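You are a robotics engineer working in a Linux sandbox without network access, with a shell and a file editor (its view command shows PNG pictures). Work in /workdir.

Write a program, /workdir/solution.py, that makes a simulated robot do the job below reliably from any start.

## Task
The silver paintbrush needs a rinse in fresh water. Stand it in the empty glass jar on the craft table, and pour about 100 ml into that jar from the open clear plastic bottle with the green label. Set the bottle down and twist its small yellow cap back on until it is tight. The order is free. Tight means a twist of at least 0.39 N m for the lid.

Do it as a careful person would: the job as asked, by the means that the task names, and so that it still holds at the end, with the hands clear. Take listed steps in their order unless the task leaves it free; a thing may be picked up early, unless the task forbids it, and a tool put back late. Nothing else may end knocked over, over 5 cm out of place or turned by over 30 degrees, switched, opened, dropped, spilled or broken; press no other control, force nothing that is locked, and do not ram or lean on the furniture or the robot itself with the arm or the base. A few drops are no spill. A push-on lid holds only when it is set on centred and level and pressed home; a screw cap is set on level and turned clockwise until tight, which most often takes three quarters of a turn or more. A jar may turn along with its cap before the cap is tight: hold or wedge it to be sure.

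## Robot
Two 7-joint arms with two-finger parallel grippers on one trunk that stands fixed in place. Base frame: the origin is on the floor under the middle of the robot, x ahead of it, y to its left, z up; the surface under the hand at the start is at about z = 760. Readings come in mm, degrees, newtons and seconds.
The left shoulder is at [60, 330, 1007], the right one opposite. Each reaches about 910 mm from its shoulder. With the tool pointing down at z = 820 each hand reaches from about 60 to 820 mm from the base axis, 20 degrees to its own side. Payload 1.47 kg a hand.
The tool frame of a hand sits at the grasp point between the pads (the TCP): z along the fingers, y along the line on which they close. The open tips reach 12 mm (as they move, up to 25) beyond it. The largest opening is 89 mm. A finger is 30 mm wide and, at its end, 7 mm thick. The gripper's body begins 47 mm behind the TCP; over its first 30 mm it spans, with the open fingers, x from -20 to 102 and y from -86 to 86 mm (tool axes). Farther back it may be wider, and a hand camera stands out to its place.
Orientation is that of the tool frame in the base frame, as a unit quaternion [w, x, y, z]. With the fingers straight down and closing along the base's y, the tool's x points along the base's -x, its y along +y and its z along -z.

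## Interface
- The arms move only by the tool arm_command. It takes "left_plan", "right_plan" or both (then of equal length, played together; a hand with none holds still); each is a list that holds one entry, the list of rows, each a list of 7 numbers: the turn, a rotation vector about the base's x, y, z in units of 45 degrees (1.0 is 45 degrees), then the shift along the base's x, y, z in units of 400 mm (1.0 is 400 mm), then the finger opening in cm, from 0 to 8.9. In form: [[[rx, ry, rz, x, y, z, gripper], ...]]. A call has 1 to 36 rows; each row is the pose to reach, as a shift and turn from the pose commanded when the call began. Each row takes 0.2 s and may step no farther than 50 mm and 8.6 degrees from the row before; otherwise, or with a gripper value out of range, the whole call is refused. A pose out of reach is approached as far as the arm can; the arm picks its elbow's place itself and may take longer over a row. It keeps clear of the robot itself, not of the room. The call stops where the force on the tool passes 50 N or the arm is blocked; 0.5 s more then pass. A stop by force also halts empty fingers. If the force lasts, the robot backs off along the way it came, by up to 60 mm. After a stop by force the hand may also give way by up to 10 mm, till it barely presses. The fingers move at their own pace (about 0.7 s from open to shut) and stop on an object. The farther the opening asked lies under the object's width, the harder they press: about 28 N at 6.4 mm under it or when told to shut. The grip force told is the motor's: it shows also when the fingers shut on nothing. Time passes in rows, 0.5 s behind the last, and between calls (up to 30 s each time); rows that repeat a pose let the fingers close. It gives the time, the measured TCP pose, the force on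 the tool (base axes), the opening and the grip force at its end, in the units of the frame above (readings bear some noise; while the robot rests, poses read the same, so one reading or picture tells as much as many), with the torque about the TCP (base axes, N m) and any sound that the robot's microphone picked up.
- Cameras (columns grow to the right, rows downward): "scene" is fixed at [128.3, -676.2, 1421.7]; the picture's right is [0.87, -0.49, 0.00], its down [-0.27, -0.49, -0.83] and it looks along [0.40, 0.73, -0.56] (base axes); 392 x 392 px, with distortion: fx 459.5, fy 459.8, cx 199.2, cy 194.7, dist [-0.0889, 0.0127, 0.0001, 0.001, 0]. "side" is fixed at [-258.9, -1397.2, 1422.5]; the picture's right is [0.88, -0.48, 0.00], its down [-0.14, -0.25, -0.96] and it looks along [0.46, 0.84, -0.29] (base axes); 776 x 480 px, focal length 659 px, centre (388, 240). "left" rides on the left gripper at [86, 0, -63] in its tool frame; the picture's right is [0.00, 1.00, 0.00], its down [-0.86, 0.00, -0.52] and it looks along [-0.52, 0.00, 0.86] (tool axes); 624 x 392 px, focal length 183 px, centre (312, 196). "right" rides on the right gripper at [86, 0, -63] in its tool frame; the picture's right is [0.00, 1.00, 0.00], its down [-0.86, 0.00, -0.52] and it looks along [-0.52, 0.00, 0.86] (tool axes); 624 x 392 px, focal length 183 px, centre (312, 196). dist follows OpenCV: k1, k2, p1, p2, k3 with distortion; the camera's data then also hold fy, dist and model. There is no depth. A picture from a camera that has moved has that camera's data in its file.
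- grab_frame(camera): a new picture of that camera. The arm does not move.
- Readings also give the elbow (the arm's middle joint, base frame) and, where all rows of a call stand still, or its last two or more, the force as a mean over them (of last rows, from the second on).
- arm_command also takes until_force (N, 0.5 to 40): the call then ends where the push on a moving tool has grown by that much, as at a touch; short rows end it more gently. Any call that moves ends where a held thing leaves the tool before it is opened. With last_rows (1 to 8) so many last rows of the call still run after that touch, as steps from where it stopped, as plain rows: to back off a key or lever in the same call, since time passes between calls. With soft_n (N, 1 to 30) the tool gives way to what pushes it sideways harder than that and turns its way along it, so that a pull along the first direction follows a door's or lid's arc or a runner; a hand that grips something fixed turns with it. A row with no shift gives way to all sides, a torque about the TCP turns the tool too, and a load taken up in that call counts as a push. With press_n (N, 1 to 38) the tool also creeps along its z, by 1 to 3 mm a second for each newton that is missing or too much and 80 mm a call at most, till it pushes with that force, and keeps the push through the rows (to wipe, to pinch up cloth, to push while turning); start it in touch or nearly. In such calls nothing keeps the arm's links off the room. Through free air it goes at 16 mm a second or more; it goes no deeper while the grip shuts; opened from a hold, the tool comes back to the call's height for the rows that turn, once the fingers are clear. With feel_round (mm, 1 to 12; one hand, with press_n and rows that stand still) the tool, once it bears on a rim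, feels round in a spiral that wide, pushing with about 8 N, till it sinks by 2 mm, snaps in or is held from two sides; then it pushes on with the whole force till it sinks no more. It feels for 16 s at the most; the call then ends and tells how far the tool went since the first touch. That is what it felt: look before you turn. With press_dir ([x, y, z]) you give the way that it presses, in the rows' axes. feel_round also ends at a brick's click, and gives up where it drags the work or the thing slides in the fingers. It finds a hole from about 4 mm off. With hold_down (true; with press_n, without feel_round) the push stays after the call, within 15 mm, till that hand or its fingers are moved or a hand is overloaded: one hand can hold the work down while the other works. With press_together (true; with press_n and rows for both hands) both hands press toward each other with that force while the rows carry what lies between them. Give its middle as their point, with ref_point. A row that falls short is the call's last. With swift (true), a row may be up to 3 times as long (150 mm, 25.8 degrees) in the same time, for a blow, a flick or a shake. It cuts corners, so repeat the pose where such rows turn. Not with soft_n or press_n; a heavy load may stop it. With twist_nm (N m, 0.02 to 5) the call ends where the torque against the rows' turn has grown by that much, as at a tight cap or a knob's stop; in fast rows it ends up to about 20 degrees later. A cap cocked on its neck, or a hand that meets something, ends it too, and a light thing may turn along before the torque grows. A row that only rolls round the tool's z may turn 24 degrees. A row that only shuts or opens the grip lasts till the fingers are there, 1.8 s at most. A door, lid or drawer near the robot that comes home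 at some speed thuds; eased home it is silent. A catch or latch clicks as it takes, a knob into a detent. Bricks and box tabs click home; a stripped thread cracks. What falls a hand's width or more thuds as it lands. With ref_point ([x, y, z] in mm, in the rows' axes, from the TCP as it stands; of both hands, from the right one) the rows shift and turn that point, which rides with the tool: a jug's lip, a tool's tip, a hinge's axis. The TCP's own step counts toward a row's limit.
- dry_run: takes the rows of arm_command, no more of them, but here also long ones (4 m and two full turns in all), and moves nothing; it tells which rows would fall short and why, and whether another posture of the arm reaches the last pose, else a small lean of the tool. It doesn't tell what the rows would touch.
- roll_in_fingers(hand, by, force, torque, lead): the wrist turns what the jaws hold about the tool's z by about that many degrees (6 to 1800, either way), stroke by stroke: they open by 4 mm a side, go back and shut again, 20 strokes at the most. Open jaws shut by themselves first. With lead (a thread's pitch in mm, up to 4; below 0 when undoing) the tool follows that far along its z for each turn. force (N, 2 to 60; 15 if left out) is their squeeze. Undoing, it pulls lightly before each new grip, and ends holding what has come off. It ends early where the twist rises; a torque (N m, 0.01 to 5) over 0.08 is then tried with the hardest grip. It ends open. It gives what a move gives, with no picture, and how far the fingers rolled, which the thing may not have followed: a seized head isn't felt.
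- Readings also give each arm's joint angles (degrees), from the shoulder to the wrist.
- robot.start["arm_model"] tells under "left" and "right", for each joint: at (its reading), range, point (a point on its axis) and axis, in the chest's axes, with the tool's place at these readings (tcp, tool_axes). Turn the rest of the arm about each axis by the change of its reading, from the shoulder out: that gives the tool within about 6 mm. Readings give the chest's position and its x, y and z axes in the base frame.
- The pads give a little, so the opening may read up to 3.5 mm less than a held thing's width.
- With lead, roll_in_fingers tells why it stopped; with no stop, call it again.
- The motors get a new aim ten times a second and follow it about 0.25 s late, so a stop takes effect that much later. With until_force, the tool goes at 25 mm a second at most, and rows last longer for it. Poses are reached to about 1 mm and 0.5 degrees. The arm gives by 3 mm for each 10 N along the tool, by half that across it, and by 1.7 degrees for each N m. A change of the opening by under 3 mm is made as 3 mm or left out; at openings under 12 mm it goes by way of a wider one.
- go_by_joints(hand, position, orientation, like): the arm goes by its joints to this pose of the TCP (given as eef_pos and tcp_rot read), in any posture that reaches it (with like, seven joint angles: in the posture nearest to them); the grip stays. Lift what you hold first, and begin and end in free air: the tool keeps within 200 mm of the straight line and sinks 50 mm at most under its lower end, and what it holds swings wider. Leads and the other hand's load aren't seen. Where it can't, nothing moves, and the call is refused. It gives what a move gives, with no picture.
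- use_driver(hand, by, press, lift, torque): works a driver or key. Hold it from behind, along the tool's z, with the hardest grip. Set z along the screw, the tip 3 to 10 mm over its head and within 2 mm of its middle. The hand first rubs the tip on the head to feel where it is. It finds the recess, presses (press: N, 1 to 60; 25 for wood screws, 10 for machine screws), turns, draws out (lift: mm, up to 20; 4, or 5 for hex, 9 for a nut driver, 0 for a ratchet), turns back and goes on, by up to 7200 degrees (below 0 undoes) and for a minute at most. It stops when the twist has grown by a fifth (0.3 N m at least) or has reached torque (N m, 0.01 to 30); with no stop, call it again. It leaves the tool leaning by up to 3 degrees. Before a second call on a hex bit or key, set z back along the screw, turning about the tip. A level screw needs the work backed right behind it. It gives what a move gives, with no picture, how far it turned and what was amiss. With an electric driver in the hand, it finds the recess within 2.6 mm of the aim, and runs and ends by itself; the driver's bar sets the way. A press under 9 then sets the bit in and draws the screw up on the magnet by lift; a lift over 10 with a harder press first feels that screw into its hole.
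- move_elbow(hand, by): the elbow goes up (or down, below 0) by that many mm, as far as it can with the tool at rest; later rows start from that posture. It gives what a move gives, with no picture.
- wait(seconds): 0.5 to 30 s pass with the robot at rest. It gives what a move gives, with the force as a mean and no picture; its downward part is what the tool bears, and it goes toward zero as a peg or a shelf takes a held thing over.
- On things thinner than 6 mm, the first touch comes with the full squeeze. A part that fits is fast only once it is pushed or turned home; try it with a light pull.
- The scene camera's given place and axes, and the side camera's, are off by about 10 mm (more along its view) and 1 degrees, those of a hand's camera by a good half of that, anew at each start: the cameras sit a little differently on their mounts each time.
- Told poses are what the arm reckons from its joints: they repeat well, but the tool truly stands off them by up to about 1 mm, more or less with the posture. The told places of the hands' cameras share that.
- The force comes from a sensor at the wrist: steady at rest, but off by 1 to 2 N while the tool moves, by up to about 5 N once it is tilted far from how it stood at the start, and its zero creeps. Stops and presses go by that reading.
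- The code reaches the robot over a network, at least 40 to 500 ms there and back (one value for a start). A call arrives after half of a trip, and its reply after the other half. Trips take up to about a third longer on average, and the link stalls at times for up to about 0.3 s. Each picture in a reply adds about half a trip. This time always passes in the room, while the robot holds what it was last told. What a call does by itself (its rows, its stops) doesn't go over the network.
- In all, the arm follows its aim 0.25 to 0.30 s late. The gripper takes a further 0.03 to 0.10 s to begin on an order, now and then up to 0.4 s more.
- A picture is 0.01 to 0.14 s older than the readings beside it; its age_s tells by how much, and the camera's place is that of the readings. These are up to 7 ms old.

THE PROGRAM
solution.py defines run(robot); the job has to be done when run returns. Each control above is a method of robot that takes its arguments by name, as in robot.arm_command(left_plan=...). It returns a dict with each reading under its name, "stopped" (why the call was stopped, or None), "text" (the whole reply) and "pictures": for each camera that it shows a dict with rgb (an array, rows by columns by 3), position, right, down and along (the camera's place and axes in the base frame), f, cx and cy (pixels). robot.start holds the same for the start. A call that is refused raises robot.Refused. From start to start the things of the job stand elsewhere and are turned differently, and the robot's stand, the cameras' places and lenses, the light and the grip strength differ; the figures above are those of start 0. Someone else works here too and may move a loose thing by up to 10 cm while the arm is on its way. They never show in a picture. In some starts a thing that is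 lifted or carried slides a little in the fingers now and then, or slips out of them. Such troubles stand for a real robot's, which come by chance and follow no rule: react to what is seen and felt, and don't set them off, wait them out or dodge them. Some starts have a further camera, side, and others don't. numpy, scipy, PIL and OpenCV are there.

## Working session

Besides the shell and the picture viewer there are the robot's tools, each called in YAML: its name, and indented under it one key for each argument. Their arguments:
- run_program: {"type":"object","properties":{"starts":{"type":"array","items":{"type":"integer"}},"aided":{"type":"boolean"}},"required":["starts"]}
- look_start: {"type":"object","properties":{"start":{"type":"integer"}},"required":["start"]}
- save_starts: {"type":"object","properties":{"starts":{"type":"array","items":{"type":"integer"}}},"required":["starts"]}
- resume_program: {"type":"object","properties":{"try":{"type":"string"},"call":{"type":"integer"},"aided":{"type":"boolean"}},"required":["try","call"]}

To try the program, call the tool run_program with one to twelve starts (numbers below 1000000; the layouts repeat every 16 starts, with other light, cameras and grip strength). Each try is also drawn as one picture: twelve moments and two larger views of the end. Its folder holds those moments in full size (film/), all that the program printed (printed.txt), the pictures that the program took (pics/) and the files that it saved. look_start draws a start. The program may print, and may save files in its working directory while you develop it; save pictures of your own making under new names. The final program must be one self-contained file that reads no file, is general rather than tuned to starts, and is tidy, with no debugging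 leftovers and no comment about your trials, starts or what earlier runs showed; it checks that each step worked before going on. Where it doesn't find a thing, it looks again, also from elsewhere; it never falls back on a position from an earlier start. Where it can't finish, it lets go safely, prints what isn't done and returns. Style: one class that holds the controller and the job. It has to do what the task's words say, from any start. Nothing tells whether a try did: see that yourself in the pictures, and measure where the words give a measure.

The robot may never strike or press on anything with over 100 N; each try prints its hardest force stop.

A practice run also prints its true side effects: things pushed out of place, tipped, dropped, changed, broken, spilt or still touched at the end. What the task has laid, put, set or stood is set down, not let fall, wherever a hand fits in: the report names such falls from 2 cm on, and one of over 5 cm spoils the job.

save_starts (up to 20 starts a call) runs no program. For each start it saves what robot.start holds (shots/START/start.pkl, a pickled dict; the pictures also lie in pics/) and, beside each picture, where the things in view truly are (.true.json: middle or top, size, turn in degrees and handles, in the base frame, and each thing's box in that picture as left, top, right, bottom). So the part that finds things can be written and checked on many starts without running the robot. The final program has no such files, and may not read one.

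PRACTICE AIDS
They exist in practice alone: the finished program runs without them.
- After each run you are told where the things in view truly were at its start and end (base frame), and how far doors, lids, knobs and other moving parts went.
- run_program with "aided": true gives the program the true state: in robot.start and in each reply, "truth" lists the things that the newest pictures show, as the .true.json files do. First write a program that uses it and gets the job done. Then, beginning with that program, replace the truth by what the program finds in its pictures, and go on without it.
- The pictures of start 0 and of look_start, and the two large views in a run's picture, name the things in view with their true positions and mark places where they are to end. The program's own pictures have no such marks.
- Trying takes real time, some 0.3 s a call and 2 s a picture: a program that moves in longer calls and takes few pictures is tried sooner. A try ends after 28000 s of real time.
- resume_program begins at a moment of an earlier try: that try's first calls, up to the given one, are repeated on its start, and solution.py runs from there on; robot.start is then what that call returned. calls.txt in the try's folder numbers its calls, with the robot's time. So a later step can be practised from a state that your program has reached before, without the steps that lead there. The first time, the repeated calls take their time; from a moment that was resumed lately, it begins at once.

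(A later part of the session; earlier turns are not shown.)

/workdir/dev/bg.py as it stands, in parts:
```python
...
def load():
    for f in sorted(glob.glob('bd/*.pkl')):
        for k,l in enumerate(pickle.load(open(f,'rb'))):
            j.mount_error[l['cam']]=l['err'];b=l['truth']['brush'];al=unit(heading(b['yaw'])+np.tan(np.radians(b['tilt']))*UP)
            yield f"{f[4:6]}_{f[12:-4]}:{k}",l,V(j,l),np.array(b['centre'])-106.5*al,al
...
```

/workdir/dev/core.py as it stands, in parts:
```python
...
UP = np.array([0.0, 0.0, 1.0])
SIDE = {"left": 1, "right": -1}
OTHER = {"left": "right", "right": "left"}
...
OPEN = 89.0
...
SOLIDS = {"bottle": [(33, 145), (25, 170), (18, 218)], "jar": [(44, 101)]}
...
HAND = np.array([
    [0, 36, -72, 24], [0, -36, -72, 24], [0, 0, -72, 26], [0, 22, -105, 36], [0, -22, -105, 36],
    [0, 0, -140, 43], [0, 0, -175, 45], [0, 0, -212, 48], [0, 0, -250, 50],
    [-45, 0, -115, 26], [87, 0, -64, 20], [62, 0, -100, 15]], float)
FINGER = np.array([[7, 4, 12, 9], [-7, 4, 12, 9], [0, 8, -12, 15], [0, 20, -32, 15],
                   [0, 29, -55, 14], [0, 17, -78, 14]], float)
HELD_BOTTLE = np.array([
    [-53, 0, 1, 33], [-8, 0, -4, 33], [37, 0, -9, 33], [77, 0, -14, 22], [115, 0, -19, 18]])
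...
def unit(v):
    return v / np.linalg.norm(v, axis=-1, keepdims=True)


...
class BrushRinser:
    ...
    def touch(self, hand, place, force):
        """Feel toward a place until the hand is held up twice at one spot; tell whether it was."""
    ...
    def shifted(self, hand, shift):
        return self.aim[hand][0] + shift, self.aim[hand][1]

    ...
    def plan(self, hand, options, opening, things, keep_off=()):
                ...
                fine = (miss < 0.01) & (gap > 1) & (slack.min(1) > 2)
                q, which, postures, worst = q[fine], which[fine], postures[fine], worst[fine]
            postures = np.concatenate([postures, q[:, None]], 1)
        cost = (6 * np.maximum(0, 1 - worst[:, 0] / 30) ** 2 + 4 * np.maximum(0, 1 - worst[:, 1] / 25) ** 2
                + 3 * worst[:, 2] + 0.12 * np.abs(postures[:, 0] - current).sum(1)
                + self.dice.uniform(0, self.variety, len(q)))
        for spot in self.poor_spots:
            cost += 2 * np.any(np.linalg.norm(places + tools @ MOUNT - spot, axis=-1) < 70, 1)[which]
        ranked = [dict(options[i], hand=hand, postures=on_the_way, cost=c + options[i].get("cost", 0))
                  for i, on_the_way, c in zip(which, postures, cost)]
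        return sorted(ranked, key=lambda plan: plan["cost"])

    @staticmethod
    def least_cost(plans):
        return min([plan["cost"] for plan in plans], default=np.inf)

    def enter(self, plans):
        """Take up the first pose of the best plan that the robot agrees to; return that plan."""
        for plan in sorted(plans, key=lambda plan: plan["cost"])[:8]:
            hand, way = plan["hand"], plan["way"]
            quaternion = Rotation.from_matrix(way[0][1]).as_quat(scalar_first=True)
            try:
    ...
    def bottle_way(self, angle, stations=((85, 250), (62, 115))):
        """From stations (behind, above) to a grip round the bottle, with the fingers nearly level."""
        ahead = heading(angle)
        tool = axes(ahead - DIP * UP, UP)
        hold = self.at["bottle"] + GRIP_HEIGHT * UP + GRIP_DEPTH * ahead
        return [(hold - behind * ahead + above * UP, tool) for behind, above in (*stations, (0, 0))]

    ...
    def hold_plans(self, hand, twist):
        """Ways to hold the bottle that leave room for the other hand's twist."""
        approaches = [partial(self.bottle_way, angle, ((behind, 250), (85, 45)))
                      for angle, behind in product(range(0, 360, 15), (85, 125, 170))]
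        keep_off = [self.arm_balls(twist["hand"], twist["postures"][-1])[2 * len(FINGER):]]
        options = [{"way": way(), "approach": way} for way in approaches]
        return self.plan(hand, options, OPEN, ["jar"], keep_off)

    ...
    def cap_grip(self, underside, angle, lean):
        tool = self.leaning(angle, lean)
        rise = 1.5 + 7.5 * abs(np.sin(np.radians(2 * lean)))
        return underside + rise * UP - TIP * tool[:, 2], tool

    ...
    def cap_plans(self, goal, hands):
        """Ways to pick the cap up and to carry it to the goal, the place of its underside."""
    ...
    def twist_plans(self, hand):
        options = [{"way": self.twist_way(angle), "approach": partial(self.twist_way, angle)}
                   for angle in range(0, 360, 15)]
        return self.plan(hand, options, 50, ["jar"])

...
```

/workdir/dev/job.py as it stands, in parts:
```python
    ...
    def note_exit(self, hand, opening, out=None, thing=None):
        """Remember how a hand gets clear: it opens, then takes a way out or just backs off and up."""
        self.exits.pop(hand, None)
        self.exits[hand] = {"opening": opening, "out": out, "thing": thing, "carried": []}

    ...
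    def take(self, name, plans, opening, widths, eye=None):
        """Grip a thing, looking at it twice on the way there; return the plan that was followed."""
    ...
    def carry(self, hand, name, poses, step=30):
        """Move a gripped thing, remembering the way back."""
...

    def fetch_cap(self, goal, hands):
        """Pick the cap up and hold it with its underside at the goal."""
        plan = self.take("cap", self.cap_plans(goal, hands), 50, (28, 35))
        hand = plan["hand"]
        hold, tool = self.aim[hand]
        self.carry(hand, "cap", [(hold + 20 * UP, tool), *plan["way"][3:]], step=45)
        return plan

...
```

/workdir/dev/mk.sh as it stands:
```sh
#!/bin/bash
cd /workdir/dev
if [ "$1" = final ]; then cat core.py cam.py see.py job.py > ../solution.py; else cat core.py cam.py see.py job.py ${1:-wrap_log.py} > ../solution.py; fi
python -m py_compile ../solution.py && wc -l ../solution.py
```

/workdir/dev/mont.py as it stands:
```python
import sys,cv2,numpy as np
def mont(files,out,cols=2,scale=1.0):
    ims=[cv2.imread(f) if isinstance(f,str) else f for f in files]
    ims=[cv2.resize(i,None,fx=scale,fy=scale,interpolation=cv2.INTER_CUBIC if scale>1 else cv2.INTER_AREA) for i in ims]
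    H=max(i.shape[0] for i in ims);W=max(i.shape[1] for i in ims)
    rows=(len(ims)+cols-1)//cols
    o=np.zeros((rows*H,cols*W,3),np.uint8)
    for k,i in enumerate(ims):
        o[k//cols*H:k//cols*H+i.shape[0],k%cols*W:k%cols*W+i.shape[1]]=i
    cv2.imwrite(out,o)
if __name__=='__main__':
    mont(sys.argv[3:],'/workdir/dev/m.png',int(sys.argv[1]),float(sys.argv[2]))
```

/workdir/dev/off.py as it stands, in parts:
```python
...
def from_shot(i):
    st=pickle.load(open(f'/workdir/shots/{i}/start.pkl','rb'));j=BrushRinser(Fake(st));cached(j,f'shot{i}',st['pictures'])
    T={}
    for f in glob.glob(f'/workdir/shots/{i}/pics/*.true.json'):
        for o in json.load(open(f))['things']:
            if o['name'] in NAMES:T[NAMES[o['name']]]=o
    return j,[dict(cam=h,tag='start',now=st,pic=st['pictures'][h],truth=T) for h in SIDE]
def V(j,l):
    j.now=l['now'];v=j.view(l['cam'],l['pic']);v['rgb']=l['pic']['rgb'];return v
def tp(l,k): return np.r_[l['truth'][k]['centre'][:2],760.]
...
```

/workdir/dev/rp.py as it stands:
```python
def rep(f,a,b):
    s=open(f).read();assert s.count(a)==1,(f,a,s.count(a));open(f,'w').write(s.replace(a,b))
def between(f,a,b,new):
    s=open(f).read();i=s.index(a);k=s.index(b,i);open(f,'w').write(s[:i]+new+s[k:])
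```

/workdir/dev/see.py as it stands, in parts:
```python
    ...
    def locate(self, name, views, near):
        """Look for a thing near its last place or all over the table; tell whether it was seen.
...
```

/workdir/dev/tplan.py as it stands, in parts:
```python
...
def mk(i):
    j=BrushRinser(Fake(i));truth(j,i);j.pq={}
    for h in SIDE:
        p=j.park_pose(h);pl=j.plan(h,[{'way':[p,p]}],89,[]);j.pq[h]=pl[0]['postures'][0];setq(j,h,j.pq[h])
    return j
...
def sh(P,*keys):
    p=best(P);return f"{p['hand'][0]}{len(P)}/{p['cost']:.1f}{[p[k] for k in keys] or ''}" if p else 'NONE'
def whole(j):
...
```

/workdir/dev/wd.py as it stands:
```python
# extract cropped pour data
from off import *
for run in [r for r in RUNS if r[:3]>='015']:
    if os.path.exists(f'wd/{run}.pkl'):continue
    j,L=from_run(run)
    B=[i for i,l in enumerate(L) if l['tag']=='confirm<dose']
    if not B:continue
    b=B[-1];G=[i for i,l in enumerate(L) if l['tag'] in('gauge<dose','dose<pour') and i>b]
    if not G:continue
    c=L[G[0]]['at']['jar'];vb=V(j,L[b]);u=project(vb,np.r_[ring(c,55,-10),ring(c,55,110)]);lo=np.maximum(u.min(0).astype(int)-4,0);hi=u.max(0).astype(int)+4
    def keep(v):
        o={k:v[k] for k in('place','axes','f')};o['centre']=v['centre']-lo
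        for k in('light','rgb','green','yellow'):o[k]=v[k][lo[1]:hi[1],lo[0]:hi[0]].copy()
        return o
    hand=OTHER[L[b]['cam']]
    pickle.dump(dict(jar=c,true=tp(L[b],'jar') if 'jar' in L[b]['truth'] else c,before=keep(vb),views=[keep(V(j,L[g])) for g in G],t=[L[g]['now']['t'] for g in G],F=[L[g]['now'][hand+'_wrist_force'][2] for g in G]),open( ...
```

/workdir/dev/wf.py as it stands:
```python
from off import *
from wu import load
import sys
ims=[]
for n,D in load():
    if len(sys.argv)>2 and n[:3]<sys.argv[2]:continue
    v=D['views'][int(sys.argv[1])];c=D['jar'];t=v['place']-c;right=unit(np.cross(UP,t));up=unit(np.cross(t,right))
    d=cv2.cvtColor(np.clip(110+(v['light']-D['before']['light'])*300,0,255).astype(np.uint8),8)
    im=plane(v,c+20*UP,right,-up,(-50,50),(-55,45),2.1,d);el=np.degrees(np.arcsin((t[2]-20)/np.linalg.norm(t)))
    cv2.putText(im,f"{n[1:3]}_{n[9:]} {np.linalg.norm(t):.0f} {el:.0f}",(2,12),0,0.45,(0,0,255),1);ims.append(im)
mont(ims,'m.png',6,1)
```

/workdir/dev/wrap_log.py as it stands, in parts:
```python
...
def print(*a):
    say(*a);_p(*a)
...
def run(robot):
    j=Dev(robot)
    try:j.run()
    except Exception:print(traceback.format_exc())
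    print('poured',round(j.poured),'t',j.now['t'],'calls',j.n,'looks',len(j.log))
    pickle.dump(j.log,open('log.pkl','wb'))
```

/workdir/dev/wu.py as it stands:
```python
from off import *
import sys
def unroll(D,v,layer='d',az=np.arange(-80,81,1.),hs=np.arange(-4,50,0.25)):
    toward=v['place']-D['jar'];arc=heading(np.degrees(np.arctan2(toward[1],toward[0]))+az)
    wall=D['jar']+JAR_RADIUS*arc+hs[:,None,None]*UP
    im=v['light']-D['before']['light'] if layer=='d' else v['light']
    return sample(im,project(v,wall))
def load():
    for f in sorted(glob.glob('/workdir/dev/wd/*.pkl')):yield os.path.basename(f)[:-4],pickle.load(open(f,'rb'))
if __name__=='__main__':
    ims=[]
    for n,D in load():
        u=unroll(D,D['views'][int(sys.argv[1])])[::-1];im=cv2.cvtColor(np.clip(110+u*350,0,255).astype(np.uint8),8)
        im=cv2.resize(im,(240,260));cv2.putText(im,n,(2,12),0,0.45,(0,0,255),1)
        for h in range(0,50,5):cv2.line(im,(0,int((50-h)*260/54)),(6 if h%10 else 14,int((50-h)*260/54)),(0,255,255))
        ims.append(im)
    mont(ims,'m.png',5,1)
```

```bash
cd /workdir/dev; cat > t130.py <<'E'
from tplan import *
j=mk(2);L=pickle.load(open('/workdir/runs/026_start130/log.pkl','rb'));print([(l['tag'],l['at']) for l in L if l['tag'].startswith('withdraw<withdraw_all')][-3:][0]);
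at=[l['at'] for l in L if l['tag']=='survey<find'][-1];print(at);j.at.update(at)
for h in SIDE:
    T=j.twist_plans(h);print(h,len(T),[len(j.hold_plans(OTHER[h],t)) for t in T[:6]],sh(j.cap_plans(j.at['bottle']+253*UP,[h]),'lean','angle'))
E
OMP_NUM_THREADS=1 python t130.py
```

```text
('withdraw<withdraw_all', {'jar': array([382.,  53., 760.]), 'bottle': array([331., 217., 760.]), 'cap': array([350., 120., 760.])})
{'jar': array([380.,  52., 760.]), 'bottle': array([329., 217., 760.]), 'cap': array([350., 120., 760.])}
left 66 [2, 2, 1, 2, 1, 2] NONE
right 64 [8, 10, 7, 10, 10, 7] NONE
```

```bash
cd /workdir/dev; cat > t130.py <<'E'
from tplan import *
j=mk(2);j.at.update(jar=np.array([380,52,760.]),bottle=np.array([329,217,760.]),cap=np.array([350,120,760.]))
TR=np.array([[0,0,0,1.]])
for op in(50,42):
  print('opening',op,'angles 0..345')
  for lean in(-56,-45,-30,-15,0,12,24,36,45):
    row=[]
    for angle in range(0,360,15):
        p,R=j.cap_grip(j.at['cap'],angle,lean);f=FINGER+[0,op/2,0,0];B=np.vstack([f,f*[1,-1,1,1],HAND]);c=p+B[:,:3]@R.T;g=[]
        for n in SOLIDS:
            out=np.linalg.norm(c[:,:2]-j.at[n][:2],axis=1)
            for r,t in SOLIDS[n]:g.append((np.hypot(np.maximum(out-r,0),np.maximum(c[:,2]-760-t,0))-B[:,3]).min())
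        row.append(min(g))
    print('%4d'%lean,' '.join('%3d'%r if r>-10 else '  .' for r in row))
E
OMP_NUM_THREADS=1 python t130.py
```

```text
opening 50 angles 0..345
 -56   0  -4   .   .   .   .   .   .   .   .   .   .   .   .  -5   .   .   .   .   .   .   .   .  -6
 -45   0  -5   .   .   .   .   .   .   .   .   .   .   .   .  -6   .   .   .   .   .   .   .   .   .
 -30  -3  -9   .   .   .   .   .   .   .   .   .   .   .   .   .   .   .   .   .   .   .   .   .   .
 -15  -8   .   .   .   .   .   .   .   .   .   .   .   .   .   .   .  -9   .   .   .   .   .  -7  -4
   0   .   .   .   .   .  -9   .   .   .   0  -7   .   .   .   .   .   .  -9   .   .   .   .   .   .
  12   .   .   .   .  -4  -5   .   .   .  -4  -4  -2   .   .   .   .   .   .   .   .   .   .   .   .
  24   .   .   .   .   .   .   .   .   .   .   .   .  -4   .   .   .   .   .   .   .   .   .   .   .
  36   .   .  -8   .   .   .   .   .   .   .   .   .  -2  -6   .   .   .   .   .   .   .   .   .   .
  45   .   .  -6   .   .   .   .   .   .   .   .   .   0  -5   .   .   .   .   .   .   .   .   .   .
opening 42 angles 0..345
 -56   3  -1  -8   .   .   .   .   .   .   .   .   .   .   .  -1   .   .   .   .   .   .   .   .  -3
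 -45   2  -2   .   .   .   .   .   .   .   .   .   .   .   .  -2   .   .   .   .   .   .   .   .  -7
 -30   0  -7   .   .   .   .   .   .   .   .   .   .   .   .  -9   .   .   .   .   .   .   .   .  -8
 -15  -6   .   .   .   .   .   .   .   .   .   .   .   .   .   .  -8  -9   .   .   .   .   .  -7  -1
   0   .   .   .   .   .  -9   .   .   .   0  -7   .   .   .   .   .   .  -9   .   .   .   .   .   .
  12   .   .   .   .  -4  -5   .   .   .  -4  -4   0  -9   .   .   .   .   .   .   .   .   .   .   .
  24   .   .   .  -7   .   .   .   .   .   .   .  -6  -1   .   .   .   .   .   .   .   .   .   .   .
  36   .   .  -5   .   .   .   .   .   .   .   .  -8   0  -3   .   .   .   .   .   .   .   .   .   .
  45   .   .  -2   .   .   .   .   .   .   .   .  -7   2  -2   .   .   .   .   .   .   .   .   .   .
```

```bash
cd /workdir/dev; cat > e.py <<'E'
from rp import *
rep('core.py','''    @staticmethod
    def view_way(''','''    def shift_plans(self, shift):
        """Ways to grip the bottle, to stand it a little aside and to leave it."""
        options = []
        for angle in range(0, 360, 15):
            way = self.bottle_way(angle)
            options.append({"way": way + [(place + shift, tool) for place, tool in way[::-1]],
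                            "approach": partial(self.bottle_way, angle), "load": HELD_BOTTLE, "loaded": 2})
        return [plan for hand in SIDE for plan in self.plan(hand, options, OPEN, ["jar"])]

    @staticmethod
    def view_way(''')
rep('job.py','''    def fetch_cap(self, goal, hands):
        """Pick the cap up and hold it with its underside at the goal."""
        plan = self.take("cap", self.cap_plans(goal, hands), 50, (28, 35))
''','''    def shift_bottle(self, shift):
        plan = self.take("bottle", self.shift_plans(shift), OPEN, (55, 65))
        hand = plan["hand"]
        self.carry(hand, "bottle", [self.shifted(hand, 8 * UP), self.shifted(hand, 8 * UP + shift)], step=5)
        self.touch(hand, self.aim[hand][0] - 25 * UP, 4)
        self.note_exit(hand, OPEN, plan["way"][-2:])
        self.at["bottle"] = self.at["bottle"] + shift
        self.bumps.clear()

    def fetch_cap(self, goal, hands):
        """Pick the cap up and hold it with its underside at the goal."""
        plans = self.cap_plans(goal, hands)
        offsets = [self.at["bottle"] - self.at[name] for name in ("cap", "jar")]
        nearest = min(offsets, key=np.linalg.norm)
        if not plans and np.linalg.norm(nearest) < 140:
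            self.shift_bottle(35 * unit(nearest))
            raise RuntimeError("the bottle stands in the way")
        plan = self.take("cap", plans, 50, (28, 35))
''')
E
python e.py; cat > t130.py <<'E'
from tplan import *
j=mk(2);j.at.update(jar=np.array([380,52,760.]),bottle=np.array([329,217,760.]),cap=np.array([350,120,760.]))
s=35*unit(j.at['bottle']-j.at['cap']);print(sh(j.shift_plans(s)));j.at['bottle']=j.at['bottle']+s;print(*whole(j))
E
OMP_NUM_THREADS=1 python t130.py; ./mk.sh; cat b0.txt b1.txt | wc -l; grep -h NONE b0.txt b1.txt | sort -n; grep -n "" ../runs/026_start130/calls.txt | sed -n '138,146p'; cat wrap_mid.py | head -30
```

```text
l19/1.5
POUR l4/11.7 W r618/8.4 | CAP 1 l25/5.3[12] HOLD r2/2.1 TW l66/0.7 | BRUSH r4/10.2 W l117/8.8
1366 ../solution.py
148
138:138 302.0 s arm_command
139:139 302.4 s grab_frame
140:140 305.2 s go_by_joints
141:141 305.6 s dry_run
142:142 306.8 s arm_command
143:143 336.2 s go_by_joints
144:144 336.6 s dry_run
145:145 337.0 s grab_frame
146:146 339.8 s go_by_joints


import pickle, traceback, time
_f=open('out.txt','w');_p=print
def say(*a):
    _p(*a,file=_f);_f.flush()
def print(*a):
    say(*a);_p(*a)
np.set_printoptions(precision=1,suppress=True,linewidth=200)
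NAMES={'rinsing jar':'jar','water bottle':'bottle','lid':'cap','round paintbrush':'brush'}
class Dev(BrushRinser):
    def __init__(s,robot):
        super().__init__(robot);s.log=[];s.T={};s.note(robot.start);s.n=0
        for c in SIDE: s.keep(c,robot.start['pictures'][c],'start',robot.start)
    def keep(s,c,pic,tag,r):
        s.log.append(dict(cam=c,tag=tag,now={k:v for k,v in s.now.items() if k not in('pictures','text','arm_model','truth')},pic=dict(pic),truth=dict(s.T),seen=r.get('truth'),at=dict(s.at)))
    def note(s,r):
        for o in r.get('truth') or []:
            if o['name'] in NAMES:
                k=NAMES[o['name']];p=s.T.get(k)
                if p is None or np.abs(np.subtract(p['centre'],o['centre'])).max()>1.5 or abs(p.get('tilt',0)-o.get('tilt',0))>1.5:
                    say('      T',k,o['centre'],'yaw',o.get('yaw'),'tilt',o.get('tilt'))
                s.T[k]=o
    def call(s,control,**a):
        try:r=super().call(control,**a)
        except s.robot.Refused as e:
            say('REFUSED',control,e);raise
        s.n+=1
        hs=[h for h in SIDE if h+'_plan' in a or a.get('hand')==h]
        if control=='dry_run':
```

```bash
cd /workdir/dev; sed 's/    j=Dev(robot)/    robot.start["pictures"]={h:robot.grab_frame(camera=h)["pictures"][h] for h in SIDE}\n    j=Dev(robot);j.poured=100/' wrap_log.py > wrap_res.py; ./mk.sh wrap_res.py; for i in $(seq 55); do ps aux | grep -q "[m]c.py [01]" || break; sleep 10; done; cat b0.txt b1.txt | wc -l; grep -h NONE b0.txt b1.txt | sort -n
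```

```text
1367 ../solution.py
185
```

resume_program:
  try: "026_start130"
  call: 142

```text
start 130: the program ran to its end; ended at 552 s after 93 calls; force stops 0; side effects: none; picture: runs/032_start130/film.png
truly, at the start (base frame, mm): round paintbrush middle [626.0, -2.0, 777.0], turned 90.0 degrees; rinse jar top [322.0, -28.0, 765.0], turned 83.0 degrees; water bottle middle [332.0, 218.0, 866.0], turned -143.0 degrees; rinsing jar middle [322.0, -28.0, 810.0], turned 83.0 degrees; lid middle [350.0, 120.0, 766.0], turned -90.0 degrees
truly, at the end (base frame, mm): round paintbrush middle [400.0, 44.0, 852.0], turned 162.0 degrees; rinse jar top [378.0, 52.0, 765.0], turned 83.0 degrees; water bottle middle [332.0, 220.0, 866.0], turned -148.0 degrees; rinsing jar middle [378.0, 52.0, 810.0], turned 83.0 degrees; lid middle [332.0, 220.0, 970.0], turned 43.0 degrees; sponge middle [515.0, 470.0, 776.0]; happy birthday stamp middle [525.0, -470.0, 774.0], turned -86.0 degrees
poured 100 t 552.3 calls 91 looks 17
```

```bash
cd /workdir/dev; cat > e.py <<'E'
from rp import *
rep('core.py','''        ranked = [dict(options[i], hand=hand, postures=on_the_way, cost=c + options[i].get("cost", 0))
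                  for i, on_the_way, c in zip(which, postures, cost)]
''','''        ranked = [dict(options[i], hand=hand, postures=path, room=room, cost=c + options[i].get("cost", 0))
                  for i, path, room, c in zip(which, postures, worst[:, 0], cost)]
''')
rep('job.py','''        if not plans and np.linalg.norm(nearest) < 140:
''','''        if np.linalg.norm(nearest) < 130 and all(plan["room"] < 5 for plan in plans):
''')
E
python e.py; ./mk.sh wrap_res.py; grep -E "^[0-9]+ rol" ../runs/032_start130/out.txt | cut -c1-200
```

```text
1367 ../solution.py
42 rol r 422.8 [330.6, 217.6, 991.3] F [-0.2, 0.3, 0.0] w 47.6 the twist at the wrist rose to the torque asked for ['fingers rolled: 260.0', 'strokes: 4']
```

resume_program:
  try: "026_start130"
  call: 142

```text
start 130: the program ran to its end; ended at 588 s after 108 calls; force stops 0; side effects: none; picture: runs/033_start130/film.png
truly, at the start (base frame, mm): round paintbrush middle [626.0, -2.0, 777.0], turned 90.0 degrees; rinse jar top [322.0, -28.0, 765.0], turned 83.0 degrees; water bottle middle [332.0, 218.0, 866.0], turned -143.0 degrees; rinsing jar middle [322.0, -28.0, 810.0], turned 83.0 degrees; lid middle [350.0, 120.0, 766.0], turned -90.0 degrees
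truly, at the end (base frame, mm): round paintbrush middle [405.0, 44.0, 852.0], turned 164.0 degrees; rinse jar top [382.0, 51.0, 765.0], turned 84.0 degrees; water bottle middle [325.0, 252.0, 866.0], turned -142.0 degrees; rinsing jar middle [382.0, 51.0, 810.0], turned 84.0 degrees; lid middle [325.0, 252.0, 970.0], turned 8.0 degrees; sponge middle [515.0, 470.0, 776.0]; happy birthday stamp middle [525.0, -470.0, 774.0], turned -86.0 degrees
! close_bottle 18 347.1 the bottle stands in the way ['fetch_cap']
poured 100 t 588.1 calls 106 looks 19
```

```bash
cd /workdir/dev; cat > pe.py <<'E'
from off import *
import sys
for i in range(200+int(sys.argv[1]),300,2):
    j,L=from_shot(i);vs=[V(j,l) for l in L];o=[]
    for n in('jar','bottle','cap'):
        ok=j.locate(n,vs,False);T=L[0]['truth']
        o.append('%5.1f'%np.linalg.norm(j.at[n]-tp(L[0],n)) if ok and n in T else ' -1' if not ok else ' -2')
    print(i,*o,'%.1f %.1f'%(max(np.abs(j.mount_error[h][:3]).max() for h in SIDE),max(np.abs(j.mount_error[h][3:]).max() for h in SIDE)),flush=True)
E
export OMP_NUM_THREADS=1 OPENBLAS_NUM_THREADS=1; (timeout 560 python pe.py 0 > a0.txt & timeout 560 python pe.py 1 > a1.txt; wait); python - <<'E'
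import numpy as np
A=np.r_[np.loadtxt('a0.txt'),np.loadtxt('a1.txt')];print(len(A))
for k,n in enumerate(('jar','bottle','cap'),1):
    e=A[:,k];print(n,'not found',A[e==-1,0].astype(int).tolist(),'no truth',(e==-2).sum(),np.percentile(e[e>=0],[50,90,100]),A[e>9][:,[0,k]].tolist())
print(np.percentile(A[:,4:],[50,90,100],axis=0))
E
```

```text
100
jar not found [291] no truth 0 [1.2  1.92 2.7 ] []
bottle not found [200, 236, 284, 201, 207, 209, 213, 225, 233, 239, 241, 255, 257, 259, 263, 271, 273, 281] no truth 0 [1.   1.89 2.8 ] []
cap not found [] no truth 6 [1.3  2.47 4.5 ] []
[[ 7.5   0.5 ]
 [11.61  0.7 ]
 [17.3   1.2 ]]
```

```bash
cd /workdir/dev; ./mk.sh
```

```text
1366 ../solution.py
```

run_program:
  starts: [131,128,257,273,254,220,228,243,261,285,291,232]

```text
start 131: the program ran to its end; ended at 500 s after 227 calls; force stops 0; side effects: none; picture: runs/034_start131/film.png
truly, at the start (base frame, mm): round paintbrush middle [626.0, -51.0, 777.0], turned 90.0 degrees; rinse jar top [400.0, -385.0, 765.0], turned 172.0 degrees; water bottle middle [221.0, -104.0, 866.0], turned -107.0 degrees; rinsing jar middle [400.0, -385.0, 810.0], turned 172.0 degrees; happy birthday stamp middle [525.0, -520.0, 774.0], turned -86.0 degrees; lid middle [350.0, 70.0, 766.0], turned -90.0 degrees; thank you stamp middle [585.0, -525.0, 774.0], turned -96.0 degrees; blank card middle [595.0, -385.0, 762.0], turned -92.0 degrees; pink craft mat middle [605.0, -494.0, 761.0], turned -90.0 degrees; clear yay stamp middle [556.0, -618.0, 764.0], turned -94.0 degrees; ink blending tool middle [660.0, -530.0, 793.0], turned -90.0 degrees; sepia paint pan middle [571.0, 133.0, 774.0], turned -60.0 degrees; black paint pan middle [598.0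, 85.0, 774.0], turned -60.0 degrees; rust paint pan middle [544.0, 180.0, 774.0], turned -60.0 degrees
truly, at the end (base frame, mm): round paintbrush middle [328.0, -403.0, 851.0], turned 19.0 degrees; rinse jar top [350.0, -395.0, 765.0], turned 172.0 degrees; water bottle middle [216.0, -102.0, 866.0], turned -120.0 degrees; rinsing jar middle [350.0, -395.0, 810.0], turned 172.0 degrees; lid middle [216.0, -102.0, 970.0], turned 3.0 degrees; sponge middle [515.0, 420.0, 776.0]; happy birthday stamp middle [525.0, -520.0, 774.0], turned -86.0 degrees
truly, parts that move: stamp press lid turns from 0 (shut) to 178 (open) degrees: -0.2 at the start, -0.2 to -0.2 on the way, -0.2 at the end
! pour 27 68.8 the jar is not where it was ['watch_jar', 'confirm']
creep [-5.   0.  -3.9] 186.6
weighed 82 drift -10 seen 102
poured 102 t 499.9 calls 227 looks 60

start 128: the program ran to its end; ended at 472 s after 188 calls; force stops 0; side effects: none; picture: runs/034_start128/film.png
truly, at the start (base frame, mm): round paintbrush middle [626.0, -51.0, 777.0], turned 90.0 degrees; rinse jar top [324.0, -156.0, 765.0], turned -31.0 degrees; water bottle middle [421.0, -47.0, 866.0], turned -77.0 degrees; rinsing jar middle [324.0, -156.0, 810.0], turned -31.0 degrees; lid middle [350.0, 70.0, 766.0], turned -90.0 degrees; ochre paint pan middle [517.0, 228.0, 773.0], turned -60.0 degrees; rust paint pan middle [544.0, 180.0, 774.0], turned -60.0 degrees; sepia paint pan middle [571.0, 133.0, 774.0], turned -60.0 degrees; cobalt paint pan middle [554.0, 249.0, 773.0], turned -60.0 degrees; violet paint pan middle [581.0, 201.0, 774.0], turned -60.0 degrees; black paint pan middle [598.0, 85.0, 774.0], turned -60.0 degrees; navy paint pan middle [608.0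, 154.0, 774.0], turned -60.0 degrees; watercolour box middle [623.0, 162.0, 770.0], turned -60.0 degrees; indigo paint pan middle [635.0, 106.0, 774.0], turned -60.0 degrees; white paint pan middle [626.0, 37.0, 774.0], turned -60.0 degrees; olive paint pan middle [590.0, 270.0, 773.0], turned -60.0 degrees
truly, at the end (base frame, mm): round paintbrush middle [339.0, -173.0, 852.0], turned 140.0 degrees; rinse jar top [324.0, -156.0, 765.0], turned -31.0 degrees; water bottle middle [421.0, -48.0, 866.0], turned -78.0 degrees; rinsing jar middle [324.0, -156.0, 810.0], turned -31.0 degrees; sponge middle [515.0, 420.0, 776.0]; lid middle [421.0, -48.0, 970.0], turned 7.0 degrees; happy birthday stamp middle [525.0, -520.0, 774.0], turned -86.0 degrees
weighed 71 drift 31 seen 100
poured 100 t 472.2 calls 188 looks 50

start 257: the program ran to its end; ended at 446 s after 195 calls; force stops 0; side effects: none; picture: runs/034_start257/film.png
truly, at the start (base frame, mm): round paintbrush middle [676.0, -2.0, 777.0], turned 90.0 degrees; rinse jar top [341.0, -227.0, 765.0], turned -159.0 degrees; water bottle middle [497.0, -54.0, 866.0], turned -122.0 degrees; rinsing jar middle [341.0, -227.0, 810.0], turned -159.0 degrees; lid middle [400.0, 120.0, 766.0], turned -90.0 degrees; rust paint pan middle [594.0, 230.0, 774.0], turned -60.0 degrees; sepia paint pan middle [621.0, 183.0, 774.0], turned -60.0 degrees; ochre paint pan middle [567.0, 278.0, 773.0], turned -60.0 degrees; black paint pan middle [648.0, 135.0, 774.0], turned -60.0 degrees; violet paint pan middle [631.0, 251.0, 774.0], turned -60.0 degrees; navy paint pan middle [658.0, 203.0, 774.0], turned -60.0 degrees; cobalt paint pan middle [604.0, 299.0, 773.0], turned -60.0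 degrees; white paint pan middle [676.0, 87.0, 774.0], turned -60.0 degrees
truly, at the end (base frame, mm): round paintbrush middle [352.0, -247.0, 851.0], turned 122.0 degrees; rinse jar top [341.0, -227.0, 765.0], turned -159.0 degrees; water bottle middle [498.0, -55.0, 866.0], turned -121.0 degrees; rinsing jar middle [341.0, -227.0, 810.0], turned -159.0 degrees; lid middle [498.0, -55.0, 970.0], turned 8.0 degrees
weighed 112 drift 10 seen 106
poured 106 t 445.5 calls 195 looks 52

start 273: the program ran to its end; ended at 666 s after 291 calls; force stops 0; side effects: none; picture: runs/034_start273/film.png
truly, at the start (base frame, mm): round paintbrush middle [676.0, -2.0, 777.0], turned 90.0 degrees; rinse jar top [341.0, -227.0, 765.0], turned -159.0 degrees; water bottle middle [497.0, -54.0, 866.0], turned -122.0 degrees; rinsing jar middle [341.0, -227.0, 810.0], turned -159.0 degrees; lid middle [400.0, 120.0, 766.0], turned -90.0 degrees; rust paint pan middle [594.0, 230.0, 774.0], turned -60.0 degrees; sepia paint pan middle [621.0, 183.0, 774.0], turned -60.0 degrees; ochre paint pan middle [567.0, 278.0, 773.0], turned -60.0 degrees; black paint pan middle [648.0, 135.0, 774.0], turned -60.0 degrees
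truly, at the end (base frame, mm): round paintbrush middle [424.0, -181.0, 852.0], turned -79.0 degrees; rinse jar top [425.0, -205.0, 765.0], turned -160.0 degrees; water bottle middle [496.0, -64.0, 866.0], turned -120.0 degrees; rinsing jar middle [425.0, -205.0, 810.0], turned -160.0 degrees; lid middle [496.0, -64.0, 970.0], turned 9.0 degrees
! pour 32 65.4 the jar is not where it was ['watch_jar', 'confirm']
! pour 58 125.8 the bottle has slid in the fingers ['bring', 'check_bottle']
weighed 92 drift 0 seen 106
! stand_brush 237 530.4 the jar is not seen where it was ['watch_jar', 'confirm']
poured 106 t 666.1 calls 291 looks 73

start 254: the program ran to its end; ended at 416 s after 191 calls; force stops 0; side effects: none; picture: runs/034_start254/film.png
truly, at the start (base frame, mm): round paintbrush middle [626.0, -52.0, 777.0], turned 90.0 degrees; rinse jar top [320.0, -340.0, 765.0], turned -84.0 degrees; water bottle middle [328.0, 3.0, 866.0], turned -76.0 degrees; rinsing jar middle [320.0, -340.0, 810.0], turned -84.0 degrees; lid middle [350.0, 70.0, 766.0], turned -90.0 degrees; rust paint pan middle [544.0, 180.0, 774.0], turned -60.0 degrees; ochre paint pan middle [517.0, 228.0, 773.0], turned -60.0 degrees; sepia paint pan middle [571.0, 133.0, 774.0], turned -60.0 degrees
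truly, at the end (base frame, mm): round paintbrush middle [315.0, -319.0, 852.0], turned -81.0 degrees; rinse jar top [320.0, -342.0, 765.0], turned -84.0 degrees; water bottle middle [318.0, 9.0, 866.0], turned -75.0 degrees; rinsing jar middle [320.0, -342.0, 810.0], turned -84.0 degrees; sponge middle [515.0, 420.0, 776.0]; happy birthday stamp middle [525.0, -520.0, 774.0], turned -86.0 degrees; lid middle [318.0, 9.0, 970.0], turned 1.0 degrees
weighed 112 drift -10 seen 101
poured 101 t 416.1 calls 191 looks 51

start 220: the program ran to its end; ended at 411 s after 202 calls; force stops 0; side effects: none; picture: runs/034_start220/film.png
truly, at the start (base frame, mm): round paintbrush middle [676.0, 48.0, 777.0], turned 90.0 degrees; rinse jar top [430.0, -322.0, 765.0], turned 2.0 degrees; water bottle middle [521.0, -70.0, 866.0], turned 153.0 degrees; rinsing jar middle [430.0, -322.0, 810.0], turned 2.0 degrees; lid middle [400.0, 170.0, 766.0], turned -90.0 degrees; happy birthday stamp middle [575.0, -420.0, 774.0], turned -86.0 degrees; blank card middle [645.0, -285.0, 762.0], turned -92.0 degrees
truly, at the end (base frame, mm): round paintbrush middle [437.0, -345.0, 852.0], turned 99.0 degrees; rinse jar top [430.0, -322.0, 765.0], turned 2.0 degrees; water bottle middle [519.0, -61.0, 866.0], turned 149.0 degrees; rinsing jar middle [430.0, -322.0, 810.0], turned 2.0 degrees
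truly, parts that move: stamp press lid turns from 0 (shut) to 178 (open) degrees: -0.2 at the start, -0.2 to -0.2 on the way, -0.2 at the end
creep [-5.5  0.  -8.4] 91.6
weighed 112 drift 0 seen 105
poured 105 t 410.6 calls 202 looks 57

start 228: the program ran to its end; ended at 412 s after 196 calls; force stops 0; side effects: none; picture: runs/034_start228/film.png
truly, at the start (base frame, mm): round paintbrush middle [676.0, -52.0, 777.0], turned 90.0 degrees; rinse jar top [306.0, -317.0, 765.0], turned 71.0 degrees; water bottle middle [379.0, -12.0, 866.0], turned -51.0 degrees; rinsing jar middle [306.0, -317.0, 810.0], turned 71.0 degrees; lid middle [400.0, 70.0, 766.0], turned -90.0 degrees
truly, at the end (base frame, mm): round paintbrush middle [287.0, -326.0, 852.0], turned 19.0 degrees; rinse jar top [308.0, -316.0, 765.0], turned 72.0 degrees; water bottle middle [375.0, -16.0, 866.0], turned -59.0 degrees; rinsing jar middle [308.0, -316.0, 810.0], turned 72.0 degrees; lid middle [375.0, -16.0, 970.0], turned 1.0 degrees
weighed 92 drift -20 seen 115
poured 115 t 412.3 calls 196 looks 54

start 243: the program ran to its end; ended at 525 s after 224 calls; force stops 0; side effects: none; picture: runs/034_start243/film.png
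truly, at the start (base frame, mm): round paintbrush middle [626.0, -52.0, 777.0], turned 90.0 degrees; rinse jar top [400.0, -385.0, 765.0], turned 172.0 degrees; water bottle middle [221.0, -104.0, 866.0], turned -107.0 degrees; rinsing jar middle [400.0, -385.0, 810.0], turned 172.0 degrees; lid middle [350.0, 70.0, 766.0], turned -90.0 degrees
truly, at the end (base frame, mm): round paintbrush middle [402.0, -406.0, 852.0], turned 100.0 degrees; rinse jar top [400.0, -383.0, 765.0], turned 172.0 degrees; water bottle middle [216.0, -103.0, 866.0], turned -105.0 degrees; rinsing jar middle [400.0, -383.0, 810.0], turned 172.0 degrees; lid middle [216.0, -103.0, 970.0], turned 2.0 degrees; sponge middle [515.0, 420.0, 776.0]; happy birthday stamp middle [525.0, -520.0, 774.0], turned -86.0 degrees
truly, parts that move: stamp press lid turns from 0 (shut) to 178 (open) degrees: -0.2 at the start, -0.2 to -0.2 on the way, -0.2 at the end
! pour 20 45.6 the bottle has slid in the fingers ['bring', 'check_bottle']
weighed 122 drift -31 seen 95
set down (np.float64(2.1), array([ 219.4, -104. ,  760. ]), 15) {'brush'}
! close_bottle 129 279.1 the cap has slipped out ['fetch_cap', 'carry', 'check_hold']
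poured 95 t 524.5 calls 224 looks 56

start 261: the program ran to its end; ended at 395 s after 199 calls; force stops 0; side effects: none; picture: runs/034_start261/film.png
truly, at the start (base frame, mm): round paintbrush middle [626.0, -52.0, 777.0], turned 90.0 degrees; rinse jar top [357.0, -420.0, 765.0], turned -53.0 degrees; water bottle middle [231.0, 78.0, 866.0], turned -74.0 degrees; rinsing jar middle [357.0, -420.0, 810.0], turned -53.0 degrees; lid middle [350.0, 70.0, 766.0], turned -90.0 degrees
truly, at the end (base frame, mm): round paintbrush middle [342.0, -438.0, 852.0], turned 59.0 degrees; rinse jar top [357.0, -419.0, 765.0], turned -53.0 degrees; water bottle middle [231.0, 79.0, 866.0], turned -60.0 degrees; rinsing jar middle [357.0, -419.0, 810.0], turned -53.0 degrees; lid middle [231.0, 79.0, 970.0], turned -55.0 degrees; sponge middle [515.0, 420.0, 776.0]; happy birthday stamp middle [525.0, -520.0, 774.0], turned -86.0 degrees
weighed 71 drift 0 seen 104
poured 104 t 395.3 calls 199 looks 55

start 285: the program ran to its end; ended at 392 s after 196 calls; force stops 0; side effects: none; picture: runs/034_start285/film.png
truly, at the start (base frame, mm): round paintbrush middle [676.0, -52.0, 777.0], turned 90.0 degrees; rinse jar top [334.0, -322.0, 765.0], turned -14.0 degrees; water bottle middle [298.0, -31.0, 866.0], turned 85.0 degrees; rinsing jar middle [334.0, -322.0, 810.0], turned -14.0 degrees; lid middle [400.0, 70.0, 766.0], turned -90.0 degrees; rust paint pan middle [594.0, 180.0, 774.0], turned -60.0 degrees; ochre paint pan middle [567.0, 228.0, 773.0], turned -60.0 degrees; sepia paint pan middle [621.0, 133.0, 774.0], turned -60.0 degrees
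truly, at the end (base frame, mm): round paintbrush middle [315.0, -331.0, 852.0], turned 18.0 degrees; rinse jar top [336.0, -321.0, 765.0], turned -13.0 degrees; water bottle middle [287.0, -26.0, 866.0], turned 75.0 degrees; rinsing jar middle [336.0, -321.0, 810.0], turned -13.0 degrees; lid middle [287.0, -26.0, 970.0], turned 7.0 degrees
creep [-15.5   0.  -16.3] 85.2
weighed 102 drift 20 seen 94
poured 94 t 391.7 calls 196 looks 54

start 291: the program ran to its end; ended at 455 s after 197 calls; force stops 0; side effects: none; picture: runs/034_start291/film.png
truly, at the start (base frame, mm): round paintbrush middle [626.0, -51.0, 777.0], turned 90.0 degrees; rinse jar top [400.0, -385.0, 765.0], turned 172.0 degrees; water bottle middle [221.0, -104.0, 866.0], turned -107.0 degrees; rinsing jar middle [400.0, -385.0, 810.0], turned 172.0 degrees; sponge middle [515.0, 420.0, 776.0]; watercolour box lid middle [570.0, 635.0, 767.0], turned -87.0 degrees; cobalt paint pan middle [554.0, 249.0, 773.0], turned -60.0 degrees; olive paint pan middle [590.0, 270.0, 773.0], turned -60.0 degrees; ochre paint pan middle [517.0, 228.0, 773.0], turned -60.0 degrees; mixing dish middle [685.0, 420.0, 774.0], turned -90.0 degrees; crimson paint pan middle [627.0, 291.0, 773.0], turned -60.0 degrees; happy birthday stamp middle [525.0, -520.0, 774.0], turned -86.0 degrees; violet paint pan middle [581.0, 201.0, 774.0], turned -60.0 degrees; pine paint pan middle [617.0, 222.0, 774.0], turned -60.0 degrees; rust paint pan middle [544.0, 180.0, 774.0], turned -60.0 degrees; orange paint pan middle [654.0, 243.0, 773.0], turned -60.0 degrees
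truly, at the end (base frame, mm): round paintbrush middle [403.0, -407.0, 852.0], turned 99.0 degrees; rinse jar top [400.0, -384.0, 765.0], turned 172.0 degrees; water bottle middle [220.0, -104.0, 866.0], turned -92.0 degrees; rinsing jar middle [400.0, -384.0, 810.0], turned 172.0 degrees; lid middle [220.0, -104.0, 970.0], turned 3.0 degrees; sponge middle [515.0, 420.0, 776.0]; happy birthday stamp middle [525.0, -520.0, 774.0], turned -86.0 degrees
weighed 71 drift 0 seen 94
set down (np.float64(2.0), array([ 219.2, -103. ,  760. ]), 15) {'brush'}
poured 94 t 455.2 calls 197 looks 51

start 232: the program ran to its end; ended at 402 s after 198 calls; force stops 0; side effects: none; picture: runs/034_start232/film.png
truly, at the start (base frame, mm): round paintbrush middle [626.0, 49.0, 777.0], turned 90.0 degrees; rinse jar top [359.0, -322.0, 765.0], turned 80.0 degrees; water bottle middle [396.0, 290.0, 866.0], turned -25.0 degrees; rinsing jar middle [359.0, -322.0, 810.0], turned 80.0 degrees; lid middle [350.0, 170.0, 766.0], turned -90.0 degrees; ochre paint pan middle [517.0, 328.0, 773.0], turned -60.0 degrees; rust paint pan middle [544.0, 280.0, 774.0], turned -60.0 degrees
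truly, at the end (base frame, mm): round paintbrush middle [341.0, -333.0, 852.0], turned 20.0 degrees; rinse jar top [361.0, -321.0, 765.0], turned 80.0 degrees; water bottle middle [396.0, 289.0, 866.0], turned -19.0 degrees; rinsing jar middle [361.0, -321.0, 810.0], turned 80.0 degrees; lid middle [396.0, 289.0, 970.0], turned 8.0 degrees; happy birthday stamp middle [525.0, -420.0, 774.0], turned -86.0 degrees; sponge middle [515.0, 520.0, 776.0]; ochre paint pan middle [517.0, 328.0, 773.0], turned -60.0 degrees
truly, parts that move: stamp press lid turns from 0 (shut) to 178 (open) degrees: -0.2 at the start, -0.2 to -0.2 on the way, -0.2 at the end
creep [6.1 0.  0.8] 106.0
weighed 82 drift 0 seen 94
poured 94 t 402.5 calls 198 looks 54
```

```bash
cd /workdir/dev; sed -i "s/for run in \[r for r in RUNS if r\[:3\]>='015'\]:/for run in [r for r in RUNS if r[:3]>='025']:/" wd.py; python wd.py; python wf.py -1 025; cd ../runs; for d in 025_* 026_* 034_*; do echo -n "${d:9}:"; grep -E "^[0-9]+ rol" $d/out.txt | sed -E 's/.*w [0-9.]+ the twist at the wrist rose to the torque asked for ..fingers rolled: ([0-9]+).*/\1/' | tr '\n' ' '; done; echo; grep -E "water" 034_start228/out.txt | awk '{printf "%d ",$2}'
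```

```text
108:223 109:262 110:262 111:232 112:246 113:257 114:248 115:243 116:251 117:263 118:243 119:253 120:244 121:223 122:255 123:263 124:233 125:262 126:243 127:243 128:245 129:254 130:131:243 128:245 131:243 220:253 228:252 232:253 243:243 254:241 257:211 261:281 273:258 285:262 291:252 
0 0 0 0 0 0 0 0 0 0 28 39 32 42 46 59 66 67 69 74 73 82 84 84 89 109 114 
```

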